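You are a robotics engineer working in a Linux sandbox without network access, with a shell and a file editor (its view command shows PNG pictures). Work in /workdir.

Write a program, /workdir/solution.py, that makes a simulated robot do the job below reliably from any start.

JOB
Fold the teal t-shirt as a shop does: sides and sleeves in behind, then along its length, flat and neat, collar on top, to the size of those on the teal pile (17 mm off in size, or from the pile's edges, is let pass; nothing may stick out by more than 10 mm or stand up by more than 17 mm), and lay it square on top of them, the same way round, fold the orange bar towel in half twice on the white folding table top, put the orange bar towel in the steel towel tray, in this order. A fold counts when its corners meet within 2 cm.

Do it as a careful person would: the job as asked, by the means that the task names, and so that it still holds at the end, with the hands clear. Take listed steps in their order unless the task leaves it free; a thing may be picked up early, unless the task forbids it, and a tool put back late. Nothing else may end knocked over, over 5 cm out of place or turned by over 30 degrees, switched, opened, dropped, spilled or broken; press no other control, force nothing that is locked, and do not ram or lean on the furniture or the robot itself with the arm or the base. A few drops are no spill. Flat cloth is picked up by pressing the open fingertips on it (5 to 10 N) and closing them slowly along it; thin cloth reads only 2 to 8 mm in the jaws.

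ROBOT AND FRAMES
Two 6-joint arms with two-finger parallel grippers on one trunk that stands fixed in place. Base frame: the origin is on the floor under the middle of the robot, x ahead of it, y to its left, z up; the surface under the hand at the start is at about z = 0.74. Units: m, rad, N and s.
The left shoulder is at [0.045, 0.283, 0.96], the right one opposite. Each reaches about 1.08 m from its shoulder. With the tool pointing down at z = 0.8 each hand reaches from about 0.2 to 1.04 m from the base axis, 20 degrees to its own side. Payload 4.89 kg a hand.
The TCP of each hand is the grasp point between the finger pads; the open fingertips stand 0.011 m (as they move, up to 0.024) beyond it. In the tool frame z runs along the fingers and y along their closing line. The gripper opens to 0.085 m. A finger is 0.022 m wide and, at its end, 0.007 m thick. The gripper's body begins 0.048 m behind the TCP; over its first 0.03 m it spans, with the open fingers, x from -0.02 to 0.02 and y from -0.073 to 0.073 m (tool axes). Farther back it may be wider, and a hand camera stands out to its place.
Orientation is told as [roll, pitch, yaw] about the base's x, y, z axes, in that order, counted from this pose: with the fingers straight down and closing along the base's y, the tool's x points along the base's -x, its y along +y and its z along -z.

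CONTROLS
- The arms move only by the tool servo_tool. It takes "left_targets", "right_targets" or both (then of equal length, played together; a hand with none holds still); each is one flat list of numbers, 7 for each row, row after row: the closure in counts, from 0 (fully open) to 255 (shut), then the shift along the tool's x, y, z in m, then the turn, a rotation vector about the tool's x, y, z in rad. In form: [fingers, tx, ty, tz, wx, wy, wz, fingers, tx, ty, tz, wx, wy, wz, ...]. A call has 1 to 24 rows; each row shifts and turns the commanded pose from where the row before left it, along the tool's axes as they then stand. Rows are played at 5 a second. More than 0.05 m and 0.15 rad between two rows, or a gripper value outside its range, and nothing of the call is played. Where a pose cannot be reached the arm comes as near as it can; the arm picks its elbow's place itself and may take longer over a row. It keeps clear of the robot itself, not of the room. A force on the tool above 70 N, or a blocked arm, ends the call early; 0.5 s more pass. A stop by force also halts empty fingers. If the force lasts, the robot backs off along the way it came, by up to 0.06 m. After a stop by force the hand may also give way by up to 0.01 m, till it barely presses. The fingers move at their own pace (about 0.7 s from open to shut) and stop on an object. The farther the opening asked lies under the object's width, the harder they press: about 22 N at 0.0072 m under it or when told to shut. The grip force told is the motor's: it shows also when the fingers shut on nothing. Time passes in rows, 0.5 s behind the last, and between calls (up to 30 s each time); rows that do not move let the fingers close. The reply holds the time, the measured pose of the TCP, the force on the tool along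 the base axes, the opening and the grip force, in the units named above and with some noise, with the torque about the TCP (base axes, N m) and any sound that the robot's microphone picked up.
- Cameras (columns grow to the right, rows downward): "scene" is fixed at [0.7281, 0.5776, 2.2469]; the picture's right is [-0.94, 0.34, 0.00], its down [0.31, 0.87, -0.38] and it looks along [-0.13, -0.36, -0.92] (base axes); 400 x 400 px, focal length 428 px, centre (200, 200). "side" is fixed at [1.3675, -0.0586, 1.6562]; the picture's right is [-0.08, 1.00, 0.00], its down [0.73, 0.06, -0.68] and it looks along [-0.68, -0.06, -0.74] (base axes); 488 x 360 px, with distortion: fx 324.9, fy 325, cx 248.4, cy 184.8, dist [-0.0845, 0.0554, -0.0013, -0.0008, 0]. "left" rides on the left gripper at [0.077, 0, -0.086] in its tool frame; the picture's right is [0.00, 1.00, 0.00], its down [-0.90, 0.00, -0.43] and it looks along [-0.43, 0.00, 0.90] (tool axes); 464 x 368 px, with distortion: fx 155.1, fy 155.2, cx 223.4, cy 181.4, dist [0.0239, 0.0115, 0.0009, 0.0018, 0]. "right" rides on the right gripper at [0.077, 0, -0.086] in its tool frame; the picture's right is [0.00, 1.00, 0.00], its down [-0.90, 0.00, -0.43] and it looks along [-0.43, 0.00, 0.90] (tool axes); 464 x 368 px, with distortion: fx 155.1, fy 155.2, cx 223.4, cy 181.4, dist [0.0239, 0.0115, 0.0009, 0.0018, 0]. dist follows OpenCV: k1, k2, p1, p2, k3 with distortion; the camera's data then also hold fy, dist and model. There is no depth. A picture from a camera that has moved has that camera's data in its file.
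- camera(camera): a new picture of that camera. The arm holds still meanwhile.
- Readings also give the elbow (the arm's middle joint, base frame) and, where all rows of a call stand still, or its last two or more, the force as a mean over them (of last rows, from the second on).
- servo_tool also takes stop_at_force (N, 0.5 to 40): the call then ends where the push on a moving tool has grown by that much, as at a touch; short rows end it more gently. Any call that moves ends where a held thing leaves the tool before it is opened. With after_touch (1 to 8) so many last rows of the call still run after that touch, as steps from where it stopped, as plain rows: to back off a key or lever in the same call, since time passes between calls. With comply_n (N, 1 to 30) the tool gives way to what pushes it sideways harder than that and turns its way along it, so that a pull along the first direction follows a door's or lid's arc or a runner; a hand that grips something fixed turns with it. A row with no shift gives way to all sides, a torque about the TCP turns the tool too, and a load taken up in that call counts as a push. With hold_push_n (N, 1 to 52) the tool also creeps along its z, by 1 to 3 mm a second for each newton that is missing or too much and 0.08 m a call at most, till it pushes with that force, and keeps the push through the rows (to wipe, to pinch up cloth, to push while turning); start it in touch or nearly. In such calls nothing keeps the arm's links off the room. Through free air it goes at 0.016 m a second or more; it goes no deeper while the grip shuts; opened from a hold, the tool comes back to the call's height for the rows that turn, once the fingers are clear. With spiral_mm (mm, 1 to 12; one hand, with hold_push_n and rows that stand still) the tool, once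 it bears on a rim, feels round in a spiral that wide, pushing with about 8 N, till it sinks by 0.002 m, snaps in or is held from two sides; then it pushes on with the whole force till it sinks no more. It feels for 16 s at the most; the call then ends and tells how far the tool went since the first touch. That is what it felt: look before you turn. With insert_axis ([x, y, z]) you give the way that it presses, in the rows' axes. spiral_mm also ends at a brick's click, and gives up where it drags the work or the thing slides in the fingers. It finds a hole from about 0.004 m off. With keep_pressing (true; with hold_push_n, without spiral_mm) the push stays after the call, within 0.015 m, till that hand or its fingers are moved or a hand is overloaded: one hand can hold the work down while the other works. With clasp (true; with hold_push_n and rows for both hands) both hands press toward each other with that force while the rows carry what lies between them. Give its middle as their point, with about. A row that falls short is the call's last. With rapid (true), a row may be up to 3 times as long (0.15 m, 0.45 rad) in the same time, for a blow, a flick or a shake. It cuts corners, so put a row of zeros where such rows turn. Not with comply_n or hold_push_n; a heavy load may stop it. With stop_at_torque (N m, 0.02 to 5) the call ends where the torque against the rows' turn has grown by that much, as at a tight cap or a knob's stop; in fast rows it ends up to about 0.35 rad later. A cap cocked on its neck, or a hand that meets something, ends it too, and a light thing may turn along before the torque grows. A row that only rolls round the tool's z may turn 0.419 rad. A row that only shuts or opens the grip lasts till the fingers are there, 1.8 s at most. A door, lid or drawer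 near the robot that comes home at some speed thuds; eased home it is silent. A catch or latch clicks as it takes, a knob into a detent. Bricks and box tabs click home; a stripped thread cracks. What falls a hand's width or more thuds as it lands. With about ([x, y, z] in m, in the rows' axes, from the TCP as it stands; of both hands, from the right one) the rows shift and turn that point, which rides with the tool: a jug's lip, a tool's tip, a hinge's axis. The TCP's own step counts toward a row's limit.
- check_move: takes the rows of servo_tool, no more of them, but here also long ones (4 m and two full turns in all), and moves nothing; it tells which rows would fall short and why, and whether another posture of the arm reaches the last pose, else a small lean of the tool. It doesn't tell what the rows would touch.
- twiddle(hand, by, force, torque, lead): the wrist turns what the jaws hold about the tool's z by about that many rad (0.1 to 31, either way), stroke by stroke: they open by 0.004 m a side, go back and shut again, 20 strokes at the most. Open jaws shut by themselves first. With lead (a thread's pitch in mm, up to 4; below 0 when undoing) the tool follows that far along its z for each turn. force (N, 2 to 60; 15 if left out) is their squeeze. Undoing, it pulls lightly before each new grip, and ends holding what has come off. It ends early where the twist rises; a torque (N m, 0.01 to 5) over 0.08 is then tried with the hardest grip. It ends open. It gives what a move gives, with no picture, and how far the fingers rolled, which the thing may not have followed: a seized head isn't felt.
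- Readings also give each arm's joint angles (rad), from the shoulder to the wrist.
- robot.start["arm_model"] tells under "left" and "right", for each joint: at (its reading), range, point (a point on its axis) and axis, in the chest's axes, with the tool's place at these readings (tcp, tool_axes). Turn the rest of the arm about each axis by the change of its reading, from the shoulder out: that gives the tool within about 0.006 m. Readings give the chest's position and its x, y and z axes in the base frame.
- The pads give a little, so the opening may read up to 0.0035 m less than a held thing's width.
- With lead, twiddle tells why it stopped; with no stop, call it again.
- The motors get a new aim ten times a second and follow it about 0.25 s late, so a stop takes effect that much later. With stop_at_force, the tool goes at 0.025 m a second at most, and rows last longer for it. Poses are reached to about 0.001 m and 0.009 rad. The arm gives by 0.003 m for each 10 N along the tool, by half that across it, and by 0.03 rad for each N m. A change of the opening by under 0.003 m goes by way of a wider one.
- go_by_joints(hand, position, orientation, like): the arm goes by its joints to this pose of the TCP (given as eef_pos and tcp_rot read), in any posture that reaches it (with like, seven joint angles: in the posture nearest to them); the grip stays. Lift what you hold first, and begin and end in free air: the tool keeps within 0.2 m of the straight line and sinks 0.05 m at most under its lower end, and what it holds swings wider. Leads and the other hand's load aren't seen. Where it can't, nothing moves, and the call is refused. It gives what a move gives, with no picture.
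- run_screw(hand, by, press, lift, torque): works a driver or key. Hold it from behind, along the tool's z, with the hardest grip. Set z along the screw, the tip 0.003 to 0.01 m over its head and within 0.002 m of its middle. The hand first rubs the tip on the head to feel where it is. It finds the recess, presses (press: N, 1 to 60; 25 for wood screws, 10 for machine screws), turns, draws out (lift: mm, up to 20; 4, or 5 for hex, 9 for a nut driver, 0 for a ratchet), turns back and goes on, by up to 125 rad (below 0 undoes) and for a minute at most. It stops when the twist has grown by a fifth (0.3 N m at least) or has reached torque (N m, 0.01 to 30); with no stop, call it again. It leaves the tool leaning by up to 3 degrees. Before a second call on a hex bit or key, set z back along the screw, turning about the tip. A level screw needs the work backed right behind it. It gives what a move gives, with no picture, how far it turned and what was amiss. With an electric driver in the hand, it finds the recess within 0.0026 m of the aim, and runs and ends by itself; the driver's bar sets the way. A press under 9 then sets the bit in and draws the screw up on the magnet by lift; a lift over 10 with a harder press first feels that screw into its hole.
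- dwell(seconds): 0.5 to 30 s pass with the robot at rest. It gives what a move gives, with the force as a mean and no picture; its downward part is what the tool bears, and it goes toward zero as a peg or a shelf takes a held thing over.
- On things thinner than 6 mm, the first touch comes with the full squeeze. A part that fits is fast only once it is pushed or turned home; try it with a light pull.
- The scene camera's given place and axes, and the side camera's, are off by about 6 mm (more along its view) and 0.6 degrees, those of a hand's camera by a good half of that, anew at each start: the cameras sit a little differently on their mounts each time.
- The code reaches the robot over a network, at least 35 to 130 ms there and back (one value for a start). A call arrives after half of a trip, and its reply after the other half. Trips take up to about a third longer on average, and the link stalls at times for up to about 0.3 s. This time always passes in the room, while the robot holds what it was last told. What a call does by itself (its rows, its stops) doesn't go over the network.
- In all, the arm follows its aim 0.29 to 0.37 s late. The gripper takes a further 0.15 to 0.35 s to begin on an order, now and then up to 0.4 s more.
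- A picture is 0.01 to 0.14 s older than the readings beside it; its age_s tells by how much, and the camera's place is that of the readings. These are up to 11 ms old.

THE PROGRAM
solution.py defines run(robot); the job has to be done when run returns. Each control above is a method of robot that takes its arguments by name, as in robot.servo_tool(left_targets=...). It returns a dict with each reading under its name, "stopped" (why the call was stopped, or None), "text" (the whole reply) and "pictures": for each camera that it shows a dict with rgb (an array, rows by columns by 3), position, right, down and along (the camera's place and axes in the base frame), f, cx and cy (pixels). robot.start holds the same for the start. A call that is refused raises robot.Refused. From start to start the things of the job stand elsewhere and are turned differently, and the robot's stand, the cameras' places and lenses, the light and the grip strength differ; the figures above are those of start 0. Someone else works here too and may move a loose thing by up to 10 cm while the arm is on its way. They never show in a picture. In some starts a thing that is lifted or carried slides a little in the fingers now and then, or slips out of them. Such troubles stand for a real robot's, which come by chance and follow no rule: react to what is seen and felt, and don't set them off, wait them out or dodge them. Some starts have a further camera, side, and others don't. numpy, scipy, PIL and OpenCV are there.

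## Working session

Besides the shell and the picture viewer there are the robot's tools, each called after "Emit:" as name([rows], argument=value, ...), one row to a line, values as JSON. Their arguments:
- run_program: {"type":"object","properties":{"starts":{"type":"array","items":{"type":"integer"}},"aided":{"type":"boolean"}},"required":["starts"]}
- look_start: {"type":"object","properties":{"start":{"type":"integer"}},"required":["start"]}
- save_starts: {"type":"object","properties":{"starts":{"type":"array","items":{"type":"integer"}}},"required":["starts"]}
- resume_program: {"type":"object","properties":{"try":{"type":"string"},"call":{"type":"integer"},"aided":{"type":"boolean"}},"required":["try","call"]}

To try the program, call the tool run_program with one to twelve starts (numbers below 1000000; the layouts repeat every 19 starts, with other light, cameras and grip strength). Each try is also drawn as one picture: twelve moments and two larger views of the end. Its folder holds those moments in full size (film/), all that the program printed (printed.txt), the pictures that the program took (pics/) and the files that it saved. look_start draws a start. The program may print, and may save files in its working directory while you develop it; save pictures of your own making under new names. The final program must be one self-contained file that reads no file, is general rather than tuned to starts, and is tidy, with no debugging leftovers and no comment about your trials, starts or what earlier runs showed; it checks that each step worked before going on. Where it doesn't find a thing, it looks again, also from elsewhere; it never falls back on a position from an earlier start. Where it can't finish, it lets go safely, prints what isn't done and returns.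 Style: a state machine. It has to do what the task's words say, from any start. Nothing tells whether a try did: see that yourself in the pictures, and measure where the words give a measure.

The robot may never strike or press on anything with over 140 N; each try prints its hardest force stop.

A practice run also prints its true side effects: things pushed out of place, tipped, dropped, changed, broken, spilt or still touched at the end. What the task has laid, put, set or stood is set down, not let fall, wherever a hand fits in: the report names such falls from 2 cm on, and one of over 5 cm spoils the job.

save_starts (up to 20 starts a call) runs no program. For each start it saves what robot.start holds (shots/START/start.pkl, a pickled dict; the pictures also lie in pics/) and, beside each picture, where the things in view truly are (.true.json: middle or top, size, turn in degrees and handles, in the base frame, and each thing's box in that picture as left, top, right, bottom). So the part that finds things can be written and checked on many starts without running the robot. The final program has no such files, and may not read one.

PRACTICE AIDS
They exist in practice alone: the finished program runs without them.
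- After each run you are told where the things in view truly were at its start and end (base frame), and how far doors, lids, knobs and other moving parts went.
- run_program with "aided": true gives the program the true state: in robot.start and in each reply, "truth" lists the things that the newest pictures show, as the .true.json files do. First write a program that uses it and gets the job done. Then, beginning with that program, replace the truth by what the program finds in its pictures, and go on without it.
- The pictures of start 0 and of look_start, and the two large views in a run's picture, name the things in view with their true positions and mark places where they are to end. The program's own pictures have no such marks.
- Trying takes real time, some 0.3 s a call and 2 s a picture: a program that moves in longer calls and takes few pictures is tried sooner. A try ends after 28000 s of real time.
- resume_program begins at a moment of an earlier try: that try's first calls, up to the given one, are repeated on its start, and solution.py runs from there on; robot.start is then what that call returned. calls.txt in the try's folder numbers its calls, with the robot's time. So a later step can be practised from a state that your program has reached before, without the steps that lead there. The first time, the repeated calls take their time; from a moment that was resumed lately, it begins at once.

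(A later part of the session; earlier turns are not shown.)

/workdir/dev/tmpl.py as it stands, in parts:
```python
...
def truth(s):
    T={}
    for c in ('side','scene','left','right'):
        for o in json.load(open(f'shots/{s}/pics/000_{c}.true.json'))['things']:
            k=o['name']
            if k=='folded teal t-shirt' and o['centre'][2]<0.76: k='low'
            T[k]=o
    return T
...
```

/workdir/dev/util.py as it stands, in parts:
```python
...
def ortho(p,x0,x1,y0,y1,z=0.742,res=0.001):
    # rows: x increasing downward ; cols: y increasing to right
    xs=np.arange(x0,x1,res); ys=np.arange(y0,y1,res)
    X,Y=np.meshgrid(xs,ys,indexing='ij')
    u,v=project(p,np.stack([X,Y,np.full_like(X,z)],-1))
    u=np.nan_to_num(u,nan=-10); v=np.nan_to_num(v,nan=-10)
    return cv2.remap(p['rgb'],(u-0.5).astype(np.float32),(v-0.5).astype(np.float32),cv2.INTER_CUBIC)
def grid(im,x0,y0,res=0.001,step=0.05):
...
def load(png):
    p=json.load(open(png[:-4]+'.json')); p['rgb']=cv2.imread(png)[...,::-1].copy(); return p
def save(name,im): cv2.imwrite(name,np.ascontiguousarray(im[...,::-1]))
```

```bash
cd /workdir; cat dev/e2.py; cat dev/util.py; cat dev/tmpl.py; cat dev/mont.py
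```

```text
def things(robot):
    T = {}
    tr = robot.start["truth"]
    for o in (tr["things"] if isinstance(tr, dict) else tr):
        k = o["name"]
        if k == "folded teal t-shirt" and o["centre"][2] < 0.76: k = "low"
        T[k] = o
    return T


def survey(A, c, h, z=0.0):
    A.park()
    A.move({h: (np.array([c[0] - 0.0, c[1], 1.0 + z]), down(0), 0)})
    A.move({h: (np.array([c[0] + 0.02, c[1], 1.06 + z]), down(0), 0)})
    A.pic(h)
    A.move({h: (np.array([c[0] - 0.24, c[1], 0.86 + z]), lean(down(0), [-1, 0], -0.0), 0)})
    A.pic(h)
    A.park([h])
    A.pic("side")


def lay_path(A, hands, o, pts, base):
    goals = {}
    for h in hands:
        p0, R = xyz(A.p[h]), A.R[h]
        goals[h] = [(p0 + d * xyz(o) + EZ * (base + z), lean(R, o, a), None) for d, z, a in pts]
    return goals


def release(A, hands, o, width, back):
    A.move({h: (None, None, counts(width)) for h in hands}); A.show("open")
    A.move({h: [(A.p[h] - 0.035 * A.R[h][:, 2] + back * xyz(o), None, None), (A.p[h] - 0.035 * A.R[h][:, 2] + back * xyz(o) + 0.07 * EZ, None, None)] for h in hands}, step=0.025); A.show("away")


def run(robot):
    A = Arms(robot)
    T = things(robot)
    key = robot.start["left_eef_pos"][0]
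    V = {0.6194: "a", 0.5426: "b", 0.5286: "c"}[key]
    tilt = {"a": 0.75, "b": 0.45, "c": 0.0}[V]
    opening = {"a": 0.04, "b": 0.028, "c": 0.028}[V]
    end = {"a": 0.014, "b": 0.012, "c": 0.03}[V]
    ridge = opening / 2
    C = np.array(T["teal t-shirt"]["corners"])[:, :2]
    hem = C[2:].mean(0); u = C[:2].mean(0) - hem; u /= np.linalg.norm(u)
    pile = np.array(T["folded teal t-shirt"]["centre"][:2]); a = np.radians(T["folded teal t-shirt"]["yaw"] - 90)
    pu = -np.array([np.cos(a), np.sin(a)])
    v = np.array([u[1], -u[0]])
    if v @ (pile - hem) < 0: v = -v
    ph = "left" if pile[1] > 0 else "right"
    oh = "right" if ph == "left" else "left"
    for k, o in enumerate((-v, v)):
        pts = sorted([hem + 0.035 * u + 0.095 * o, hem + 0.39 * u + 0.095 * o], key=lambda q: q[0])
        far = "left" if o[1] > 0 else "right"
        near = "right" if far == "left" else "left"
        R = down(yaw_closing(o))
        A.pinch({near: (pts[0], R), far: (pts[1], R)}, opening)
        if k == 0:
            path = [(-0.02, 0.08, 0), (-0.08, 0.185 - ridge, 0), (0.06, 0.03, tilt), (0.09, end, tilt)]
            shift = 0.09 + ridge
        else:
            r = 0.19 - ridge
            path = [(-0.19 + r * np.cos(t), r * np.sin(t), 0) for t in np.radians([20, 42, 64, 86])] + [(-0.19 + r - 0.01, 0.03, tilt), (-0.19 + r + 0.008, end, tilt)]
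            shift = 0.0
        goals = lay_path(A, HANDS, o, path, TABLE)
        n = 2 if k == 0 else 4
        A.move({h: g[:n] for h, g in goals.items()}, step=0.033); A.show("up")
        A.pic("side", far)
        A.move({h: g[n:] for h, g in goals.items()}, step=0.025); A.show("lay")
        release(A, HANDS, o, 0.02, 0.0 if tilt else 0.01)
        hem = hem + shift * o
        survey(A, hem + 0.22 * u, ph)
    mid = hem + 0.212 * u
    if V in "ac":
        R = down(yaw_closing(u, near=np.pi / 2 if (ph == "right") else -np.pi / 2))
        A.pinch({ph: (mid, R)}, 0.055, top=TABLE + 0.005, rows=8)
        A.move({ph: (xyz(mid, TABLE + 0.29), None, None)}, step=0.033); A.show("up")
        A.pic("side", oh)
        turn = np.arctan2(u[0] * pu[1] - u[1] * pu[0], u @ pu)
        R = Rot.from_rotvec(turn * EZ).as_matrix() @ R
        top = 0.782
        st = pile + pu * 0.135
        A.move({ph: (xyz(st, top + 0.225), R, None)}, step=0.033); A.show("over")
        A.pic("side")
        tl = 0.7 if V == "c" else 0.0
        A.move(lay_path(A, [ph], -pu, [(0.19, 0.04, tl), (0.225, 0.02, tl)], top), step=0.025); A.show("lay")
        A.pic("side")
        release(A, [ph], -pu, 0.03, 0.0)
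        survey(A, pile, ph, 0.0)
    else:
        sp = {}
        for h, sg in (("left", 1), ("right", -1)):
            w = v if v[1] * sg > 0 else -v
            sp[h] = (mid + 0.065 * w, down(yaw_closing(u, near=-sg * np.pi / 2)))
        A.pinch(sp, 0.05, top=TABLE + 0.006, rows=8)
        goals = lay_path(A, HANDS, -u, [(-0.03, 0.1, 0), (-0.15, 0.215, 0), (0.05, 0.04, 0.3), (0.08, 0.018, 0.3)], TABLE)
        A.move({h: g[:2] for h, g in goals.items()}, step=0.033); A.show("up")
        A.pic("side", "left")
        A.move({h: g[2:] for h, g in goals.items()}, step=0.025); A.show("lay")
        release(A, HANDS, -u, 0.03, 0.0)
        survey(A, mid, ph)
import numpy as np, cv2, pickle, json
def project(p, P):
    d=P-np.asarray(p['position'])
    x=d@np.asarray(p['right']); y=d@np.asarray(p['down']); z=d@np.asarray(p['along'])
    z=np.where(z>1e-3,z,np.nan)
    x=x/z;y=y/z
    if p.get('dist') is not None:
        k1,k2,p1,p2,k3=p['dist']; r2=x*x+y*y
        g=1+k1*r2+k2*r2*r2+k3*r2**3
        x,y=x*g+2*p1*x*y+p2*(r2+2*x*x), y*g+p1*(r2+2*y*y)+2*p2*x*y
    return p['f']*x+p['cx'], p.get('fy',p['f'])*y+p['cy']
def ortho(p,x0,x1,y0,y1,z=0.742,res=0.001):
    # rows: x increasing downward ; cols: y increasing to right
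    xs=np.arange(x0,x1,res); ys=np.arange(y0,y1,res)
    X,Y=np.meshgrid(xs,ys,indexing='ij')
    u,v=project(p,np.stack([X,Y,np.full_like(X,z)],-1))
    u=np.nan_to_num(u,nan=-10); v=np.nan_to_num(v,nan=-10)
    return cv2.remap(p['rgb'],(u-0.5).astype(np.float32),(v-0.5).astype(np.float32),cv2.INTER_CUBIC)
def grid(im,x0,y0,res=0.001,step=0.05):
    im=im.copy()
    H,W=im.shape[:2]
    ov=im.copy()
    for k in range(int(np.ceil(x0/step)),int((x0+H*res)/step)+1):
        r=int(round((k*step-x0)/res)); cv2.line(ov,(0,r),(W,r),(255,0,0),1); cv2.putText(im,f'{k*step:.2f}',(2,r-2),0,0.35,(255,0,0),1);cv2.putText(ov,f'{k*step:.2f}',(2,r-2),0,0.35,(255,0,0),1)
    for k in range(int(np.ceil(y0/step)),int((y0+W*res)/step)+1):
        c=int(round((k*step-y0)/res)); cv2.line(ov,(c,0),(c,H),(255,0,0),1); cv2.putText(im,f'{k*step:.2f}',(c+2,10),0,0.35,(255,0,0),1);cv2.putText(ov,f'{k*step:.2f}',(c+2,10),0,0.35,(255,0,0),1)
    return cv2.addWeighted(im,0.75,ov,0.25,0)
def load(png):
    p=json.load(open(png[:-4]+'.json')); p['rgb']=cv2.imread(png)[...,::-1].copy(); return p
def save(name,im): cv2.imwrite(name,np.ascontiguousarray(im[...,::-1]))
import sys; sys.path.insert(0,'dev')
from util import *
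def truth(s):
    T={}
    for c in ('side','scene','left','right'):
        for o in json.load(open(f'shots/{s}/pics/000_{c}.true.json'))['things']:
            k=o['name']
            if k=='folded teal t-shirt' and o['centre'][2]<0.76: k='low'
            T[k]=o
    return T
def warp(p,org,u,s0,s1,w,z,res):
    v=np.array([u[1],-u[0]])
    S,Tt=np.meshgrid(np.arange(s1,s0,-res),np.arange(-w,w,res),indexing='ij')
    P=np.concatenate([org+S[...,None]*u+Tt[...,None]*v,np.full(S.shape+(1,),z)],-1)
    a,b=project(p,P); a=np.nan_to_num(a,nan=-10).astype(np.float32); b=np.nan_to_num(b,nan=-10).astype(np.float32)
    im=cv2.remap(p['rgb'],a-0.5,b-0.5,cv2.INTER_CUBIC).astype(float)
    ok=(a>2)&(a<462)&(b>2)&(b<208)
    return im,ok
if __name__=='__main__':
    acc=0;n=0;acc2=0;n2=0
    for s in range(19):
        T=truth(s); d=pickle.load(open(f'shots/{s}/start.pkl','rb'))
        C=np.array(T['teal t-shirt']['corners'])[:,:2]; hem=C[2:].mean(0); u=C[:2].mean(0)-hem; u/=np.linalg.norm(u)
        for h in('left','right'):
            im,ok=warp(d['pictures'][h],hem,u,-0.03,0.48,0.29,0.742,0.0006)
            acc=acc+im*ok[...,None]; n=n+ok[...,None]
        if 'folded teal t-shirt' in T:
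            p=T['folded teal t-shirt']; a=np.radians(p['yaw']-90); pu=-np.array([np.cos(a),np.sin(a)])
            for h in('left','right'):
                if abs(d[h+'_eef_pos'][1]-p['centre'][1])>0.3: continue
                im,ok=warp(d['pictures'][h],np.array(p['centre'][:2]),pu,-0.255,0.255,0.16,0.776,0.0006)
                acc2=acc2+im*ok[...,None]; n2=n2+ok[...,None]
    A=(acc/np.maximum(n,1)).astype(np.uint8); B=(acc2/np.maximum(n2,1)).astype(np.uint8)
    f=A.astype(float); m=((f[...,1]-f[...,0])/(f[...,1]+f[...,0]+1)>0.13).astype(np.uint8)
    m=cv2.morphologyEx(m,cv2.MORPH_OPEN,np.ones((3,3)))
    c=max(cv2.findContours(m,cv2.RETR_EXTERNAL,cv2.CHAIN_APPROX_NONE)[0],key=cv2.contourArea)
    ap=cv2.approxPolyDP(c,2.5,True)[:,0]
    print(np.round(np.c_[0.48-ap[:,1]*0.0006,-0.29+ap[:,0]*0.0006],4))
    H=min(A.shape[0],B.shape[0])
    save('dev/o.png',np.hstack([grid(A,-0.48,-0.29,0.0006)[:H],grid(B,-0.255,-0.16,0.0006)[:H]]))
import sys, glob, cv2, numpy as np, os
# usage: mont.py out cols scale files...
out=sys.argv[1]; cols=int(sys.argv[2]); sc=float(sys.argv[3]); files=sys.argv[4:]
ims=[]
for f in files:
    im=cv2.imread(f); 
    c=np.zeros((int(400*sc),int(488*sc),3),np.uint8)
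    k=min(c.shape[0]/im.shape[0],c.shape[1]/im.shape[1])
    im=cv2.resize(im,None,fx=k,fy=k,interpolation=cv2.INTER_CUBIC if k>1 else cv2.INTER_AREA)[:c.shape[0],:c.shape[1]]
    c[:im.shape[0],:im.shape[1]]=im
    cv2.putText(c,os.path.basename(f)[:-4],(4,14),0,0.5,(0,255,255),1); ims.append(c)
while len(ims)%cols: ims.append(np.zeros_like(ims[0]))
cv2.imwrite(out,np.vstack([np.hstack(ims[i:i+cols]) for i in range(0,len(ims),cols)]))
```

View /workdir/start0/pics/000_side.png

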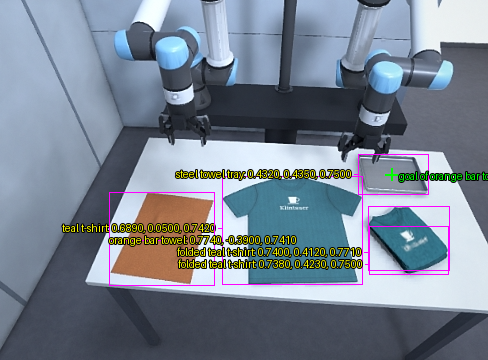

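```bash
cd /workdir; cat > dev/lay.py <<'EOF'
import sys; sys.path.insert(0,'dev')
from tmpl import *
for s in range(19):
    T=truth(s)
    if 'folded teal t-shirt' not in T:
        print(s,'nopile', [ (k,np.round(v['centre'],3).tolist()) for k,v in T.items()]); continue
    C=np.array(T['teal t-shirt']['corners'])[:,:2]; hem=C[2:].mean(0); u=C[:2].mean(0)-hem; u/=np.linalg.norm(u)
    p=T['folded teal t-shirt']; a=np.radians(p['yaw']-90); pu=-np.array([np.cos(a),np.sin(a)])
    tw=T['orange bar towel']; tr=T.get('steel towel tray')
    print(s,'hem',np.round(hem,3),'u %.0f'%np.degrees(np.arctan2(u[1],u[0])),'pile',np.round(p['centre'][:2],3),'pu %.0f'%np.degrees(np.arctan2(pu[1],pu[0])),'towel',np.round(tw['centre'][:2],3),'tray',tr and (np.round(tr['centre'][:2],3),tr['yaw']))
print(json.dumps(json.load(open('shots/0/pics/000_side.true.json')),indent=0)[:2500].replace('\n',' '))
EOF
python3 dev/lay.py; ls runs/003_start6/pics | head -50; cat runs/003_start6/printed.txt | cut -c1-220 | head -120
```

```text
0 hem [0.92 0.07] u -175 pile [0.74  0.412] pu -151 towel [ 0.774 -0.39 ] tray (array([0.432, 0.435]), -90.0)
1 hem [ 0.43 -0.07] u 5 pile [ 0.581 -0.372] pu -10 towel [0.619 0.413] tray None
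2 hem [ 0.97 -0.03] u -175 pile [0.834 0.295] pu -176 towel [ 0.785 -0.514] tray (array([0.543, 0.374]), 8.0)
000_left.json
000_left.png
000_right.json
000_right.png
000_scene.json
000_scene.png
000_side.json
000_side.png
008_side.json
008_side.png
009_right.json
009_right.png
018_left.json
018_left.png
020_left.json
020_left.png
022_side.json
022_side.png
down t=8.1 stop= None real=19
    left [ 0.5388 -0.058   0.7423] [0.002, -0.005, 0.087] F [0.4, 0.1, 1.9] w 0.0282 0.1 cmd [ 0.5394 -0.059   0.742 ]
    right [ 0.8934 -0.0295  0.7433] [-0.002, -0.003, 0.091] F [0.0, 0.2, 0.6] w 0.0284 0.1 cmd [ 0.893  -0.0277  0.742 ]
pinch t=16.2 stop= None real=199
    left [ 0.5393 -0.0582  0.7422] [0.0, -0.003, 0.087] F [0.2, -0.4, 6.3] w 0.0045 7.0 cmd [ 0.5393 -0.0582  0.7409]
    right [ 0.8936 -0.029   0.7423] [0.004, -0.002, 0.091] F [-0.3, -0.8, 7.2] w 0.0037 27.8 cmd [ 0.8936 -0.029   0.7407]
up t=17.6 stop= None real=241
    left [ 0.5372 -0.0369  0.8192] [0.002, -0.002, 0.087] F [-0.4, 0.3, 0.2] w 0.0045 6.9 cmd [0.5322 0.0215 0.911 ]
    right [ 0.8905 -0.0176  0.7902] [0.0, -0.009, 0.091] F [-0.5, -0.1, -1.2] w 0.0037 27.7 cmd [0.8866 0.0507 0.911 ]
     ['right hand out of reach, approached as far as the arm can: row 3 (row 3: joint 3 at its end (1 is at the shoulder); short by 0.028 m and 0.0 rad)']
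    TRUTH [0.685, 0.053, 0.757] [[0.554, 0.275, 0.742], [0.583, -0.135, 0.742], [0.923, -0.046, 0.753], [0.904, 0.215, 0.743]] 0.83
lay t=19.8 stop= stopped in row 7 (right hand): the force on the tool passed its limit at 101 N (the readings are from after the stop); the commanded pose is now the measured one real=312
    left [ 0.5472 -0.1345  0.7427] [0.342, 0.0, 0.084] F [-0.4, -5.3, 6.4] w 0.0031 28.1 cmd [ 0.5472 -0.1345  0.7414]
    right [ 0.9058 -0.0956  0.7445] [0.332, -0.039, 0.096] F [-2.6, 2.0, 6.6] w 0.0032 27.7 cmd [ 0.9058 -0.0956  0.7431]
     ['stops so far: 1, the hardest at 101 N', 'stopped in row 7 (right hand): the force on the tool passed its limit at 101 N (the readings are from after the stop); the commanded pose is now the measured one']
open t=22.3 stop= None real=342
    left [ 0.5478 -0.1248  0.7436] [0.305, 0.0, 0.082] F [0.4, 0.0, 3.3] w 0.0204 0.1 cmd [ 0.5472 -0.1345  0.7414]
    right [ 0.907  -0.0965  0.7469] [0.325, -0.04, 0.096] F [-0.3, 1.0, 3.9] w 0.0203 0.1 cmd [ 0.9058 -0.0956  0.7431]
     ['stops so far: 1, the hardest at 101 N']
away t=23.9 stop= None real=352
    left [ 0.5483 -0.1324  0.8056] [0.288, -0.002, 0.091] F [-0.6, -0.3, -1.0] w 0.0204 0.0 cmd [ 0.5482 -0.1462  0.8443]
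    right [ 0.9056 -0.1048  0.8201] [0.325, -0.04, 0.094] F [0.0, -1.1, -1.0] w 0.0203 0.1 cmd [ 0.9056 -0.1071  0.8462]
     ['left hand out of reach, approached as far as the arm can: row 4 (row 4: the arm would meet the other arm; short by 0.013 m and 0.0 rad)', 'stops so far: 1, the hardest at 101 N']
    TRUTH [0.699, -0.016, 0.745] [[0.564, 0.198, 0.742], [0.52, -0.138, 0.749], [0.93, -0.124, 0.742], [0.916, 0.145, 0.742]] 0.765
    TRUTH [0.699, -0.016, 0.745] [[0.564, 0.198, 0.742], [0.52, -0.138, 0.749], [0.93, -0.124, 0.742], [0.916, 0.145, 0.742]] 0.765
    TRUTH [0.699, -0.016, 0.745] [[0.564, 0.198, 0.742], [0.52, -0.138, 0.749], [0.93, -0.124, 0.742], [0.916, 0.145, 0.742]] 0.765
down t=36.2 stop= stopped in row 1 (left hand): the arm was blocked (arm near the other arm); the commanded pose is now the measured one real=366
    left [ 0.6367 -0.1226  0.8148] [0.291, 0.0, 0.091] F [0.4, 0.8, 0.0] w 0.0277 0.1 cmd [ 0.6367 -0.1226  0.8148]
    right [ 0.8375 -0.068   0.8581] [0.326, -0.04, 0.096] F [-0.8, -0.7, -0.7] w 0.0286 0.1 cmd [ 0.8375 -0.068   0.8581]
     ['stops so far: 2, the hardest at 101 N', 'stopped in row 1 (left hand): the arm was blocked (arm near the other arm); the commanded pose is now the measured one']
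Traceback (most recent call last):
  File "solution.py", line 195, in run
    A.pinch({near: (pts[0], R), far: (pts[1], R)}, opening)
    ~~~~~~~^^^^^^^^^^^^^^^^^^^^^^^^^^^^^^^^^^^^^^^^^^^^^^^^
  File "solution.py", line 130, in pinch
    self.play({h: [(self.p[h], R, g + (255 - g) * max(0, i) / rows) for i in range(0, rows + 1)] for h, (q, R) in spots.items()}, hold_push_n=push); self.show("pinch")
    ~~~~~~~~~^^^^^^^^^^^^^^^^^^^^^^^^^^^^^^^^^^^^^^^^^^^^^^^^^^^^^^^^^^^^^^^^^^^^^^^^^^^^^^^^^^^^^^^^^^^^^^^^^^^^^^^^^^^^^^^^^^^^^^^^^^^^^^^^^^^^^^
  File "solution.py", line 86, in play
    self.last = self.robot.servo_tool(**args, **opt)
                ~~~~~~~~~~~~~~~~~~~~~^^^^^^^^^^^^^^^
Refused: row 1 steps farther than a row can; nothing movedTraceback (most recent call last):
  File "/workdir/dev/lay.py", line 6, in <module>
    print(s,'nopile', [ (k,np.round(v['centre'],3).tolist()) for k,v in T.items()]); continue
                                    ~^^^^^^^^^^
KeyError: 'centre'
```

```bash
cd /workdir; sed -i "s/print(s,'nopile'.*/print(s,'nopile'); continue/" dev/lay.py; python3 dev/lay.py; ls runs/003_start0/pics runs/003_start1/pics | tr '\n' ' '
```

```text
0 hem [0.92 0.07] u -175 pile [0.74  0.412] pu -151 towel [ 0.774 -0.39 ] tray (array([0.432, 0.435]), -90.0)
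1 hem [ 0.43 -0.07] u 5 pile [ 0.581 -0.372] pu -10 towel [0.619 0.413] tray None
2 hem [ 0.97 -0.03] u -175 pile [0.834 0.295] pu -176 towel [ 0.785 -0.514] tray (array([0.543, 0.374]), 8.0)
3 nopile
4 hem [0.869 0.12 ] u -175 pile [0.697 0.438] pu 169 towel [ 0.689 -0.357] tray None
5 hem [ 0.43 -0.07] u 5 pile [ 0.569 -0.418] pu -14 towel [0.595 0.401] tray None
6 hem [0.92 0.07] u -175 pile [0.774 0.404] pu 172 towel [ 0.761 -0.377] tray (array([0.437, 0.504]), 108.0)
7 hem [ 0.43 -0.07] u 5 pile [ 0.549 -0.399] pu 9 towel [0.634 0.403] tray None
8 hem [0.869 0.02 ] u -175 pile [0.738 0.384] pu -164 towel [ 0.68  -0.456] tray None
9 hem [0.92 0.12] u -175 pile [0.779 0.421] pu -178 towel [ 0.746 -0.328] tray None
10 hem [ 0.43 -0.07] u 5 pile [ 0.565 -0.38 ] pu 15 towel [0.637 0.411] tray None
11 hem [ 0.92 -0.03] u -175 pile [0.801 0.272] pu 177 towel [ 0.759 -0.492] tray (array([0.499, 0.361]), -139.0)
12 hem [0.869 0.07 ] u -175 pile [0.732 0.397] pu 178 towel [ 0.684 -0.429] tray (array([0.419, 0.468]), 23.0)
13 hem [0.92 0.12] u -175 pile [0.76  0.492] pu -180 towel [ 0.77  -0.373] tray (array([0.503, 0.538]), 88.0)
14 hem [0.97 0.02] u -175 pile [0.873 0.297] pu -179 towel [ 0.775 -0.437] tray (array([0.553, 0.425]), 3.0)
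15 hem [0.92 0.02] u -175 pile [0.817 0.343] pu 179 towel [ 0.736 -0.471] tray (array([0.555, 0.437]), -81.0)
16 hem [0.92 0.12] u -175 pile [0.78  0.473] pu -178 towel [ 0.759 -0.352] tray None
17 hem [0.92 0.02] u -175 pile [0.813 0.322] pu -179 towel [ 0.748 -0.466] tray (array([0.506, 0.403]), -175.0)
18 hem [0.869 0.07 ] u -175 pile [0.729 0.379] pu -161 towel [ 0.681 -0.423] tray (array([0.425, 0.44 ]), 177.0)
{ "time_s": 0.0, "things": [ { "name": "teal t-shirt", "centre": [ 0.689, 0.05, 0.742 ], "corners": [ [ 0.552, 0.291, 0.743 ], [ 0.597, -0.212, 0.743 ], [ 0.934, -0.096, 0.742 ], [ 0.905, 0.236, 0.742 ] ], "top_z": 0.748, "box": [ 222, 176, 362, 284 ] }, { "name": "orange bar towel", "centre": [ 0.774, -0.39, 0.741 ], "corners": [ [ 0.598, -0.507, 0.742 ], [ 0.933, -0.529, 0.741 ], [ 0.949, -0.271, 0.741 ], [ 0.615, -0.251, 0.742 ] ], "top_z": 0.75, "box": [ 109, 192, 214, 285 ] }, { "name": "white folding table top", "top": [ 0.62, 0.05, 0.74 ], "size": [ 1.29, 0.69 ], "yaw": 90.0 }, { "name": "towel tray", "top": [ 0.432, 0.435, 0.744 ], "size": [ 0.229, 0.189 ], "yaw": -90.0 }, { "name": "folded teal t-shirt", "centre": [ 0.74, 0.412, 0.771 ], "size": [ 0.189, 0.229, 0.021 ], "yaw": 119.0, "tilt": 0, "foot_top_z": [ 0.761, 0.782 ], "box": [ 368, 206, 449, 270 ] }, { "name": "folded teal t-shirt", "centre": [ 0.738, 0.423, 0.75 ], "size": [ 0.189, 0.229, 0.021 ], "yaw": 116.0, "tilt": 0, "foot_top_z": [ 0.738, 0.762 ], "box": [ 369, 226, 448, 274 ] }, { "name": "steel towel tray", "centre": [ 0.432, 0.435, 0.75 ], "size": [ 0.235, 0.195, 0.02 ], "yaw": -90.0, "tilt": 0, "foot_top_z": [ 0.74, 0.76 ], "box": [ 358, 154, 428, 194 ] } ] }
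runs/003_start0/pics: 000_left.json 000_left.png 000_right.json 000_right.png 000_scene.json 000_scene.png 000_side.json 000_side.png 008_side.json 008_side.png 009_right.json 009_right.png 018_left.json 018_left.png 020_left.json 020_left.png 023_side.json 023_side.png 032_side.json 032_side.png 033_left.json 033_left.png 042_left.json 042_left.png 044_left.json 044_left.png 046_side.json 046_side.png 053_side.json 053_side.png 054_right.json 054_right.png 057_side.json 057_side.png 059_side.json 059_side.png 066_left.json 066_left.png 068_left.json 068_left.png 071_side.json 071_side.png  runs/003_start1/pics: 000_left.json 000_left.png 000_right.json 000_right.png 000_scene.json 000_scene.png 000_side.json 000_side.png 008_side.json 008_side.png 009_left.json 009_left.png 018_right.json 018_right.png 021_right.json 021_right.png 023_side.json 023_side.png 031_side.json 031_side.png 032_right.json 032_right.png 042_right.json 042_right.png 044_right.json 044_right.png 047_side.json 047_side.png 055_side.json 055_side.png 056_left.json 056_left.png 059_side.json 059_side.png 061_side.json 061_side.png 069_right.json 069_right.png 071_right.json 071_right.png 073_side.json 073_side.png 
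```

```bash
cd /workdir; cat > dev/v1.py <<'EOF'
import sys; sys.path.insert(0,'dev')
from util import *
a=ortho(load('runs/003_start1/pics/042_right.png'),0.38,0.95,-0.3,0.2,0.75)
b=ortho(load('runs/003_start0/pics/042_left.png'),0.42,0.99,-0.3,0.2,0.75)
c=ortho(load('runs/003_start1/pics/018_right.png'),0.38,0.95,-0.3,0.2,0.745)
save('dev/o.png',np.hstack([grid(c,0.38,-0.3),grid(a,0.38,-0.3),grid(b,0.42,-0.3)]))
EOF
python3 dev/v1.py; python3 dev/mont.py dev/m.png 3 1.0 runs/003_start1/pics/{008_side,009_left,031_side,032_right,044_right,055_side}.png
```

```text
(no output)
```

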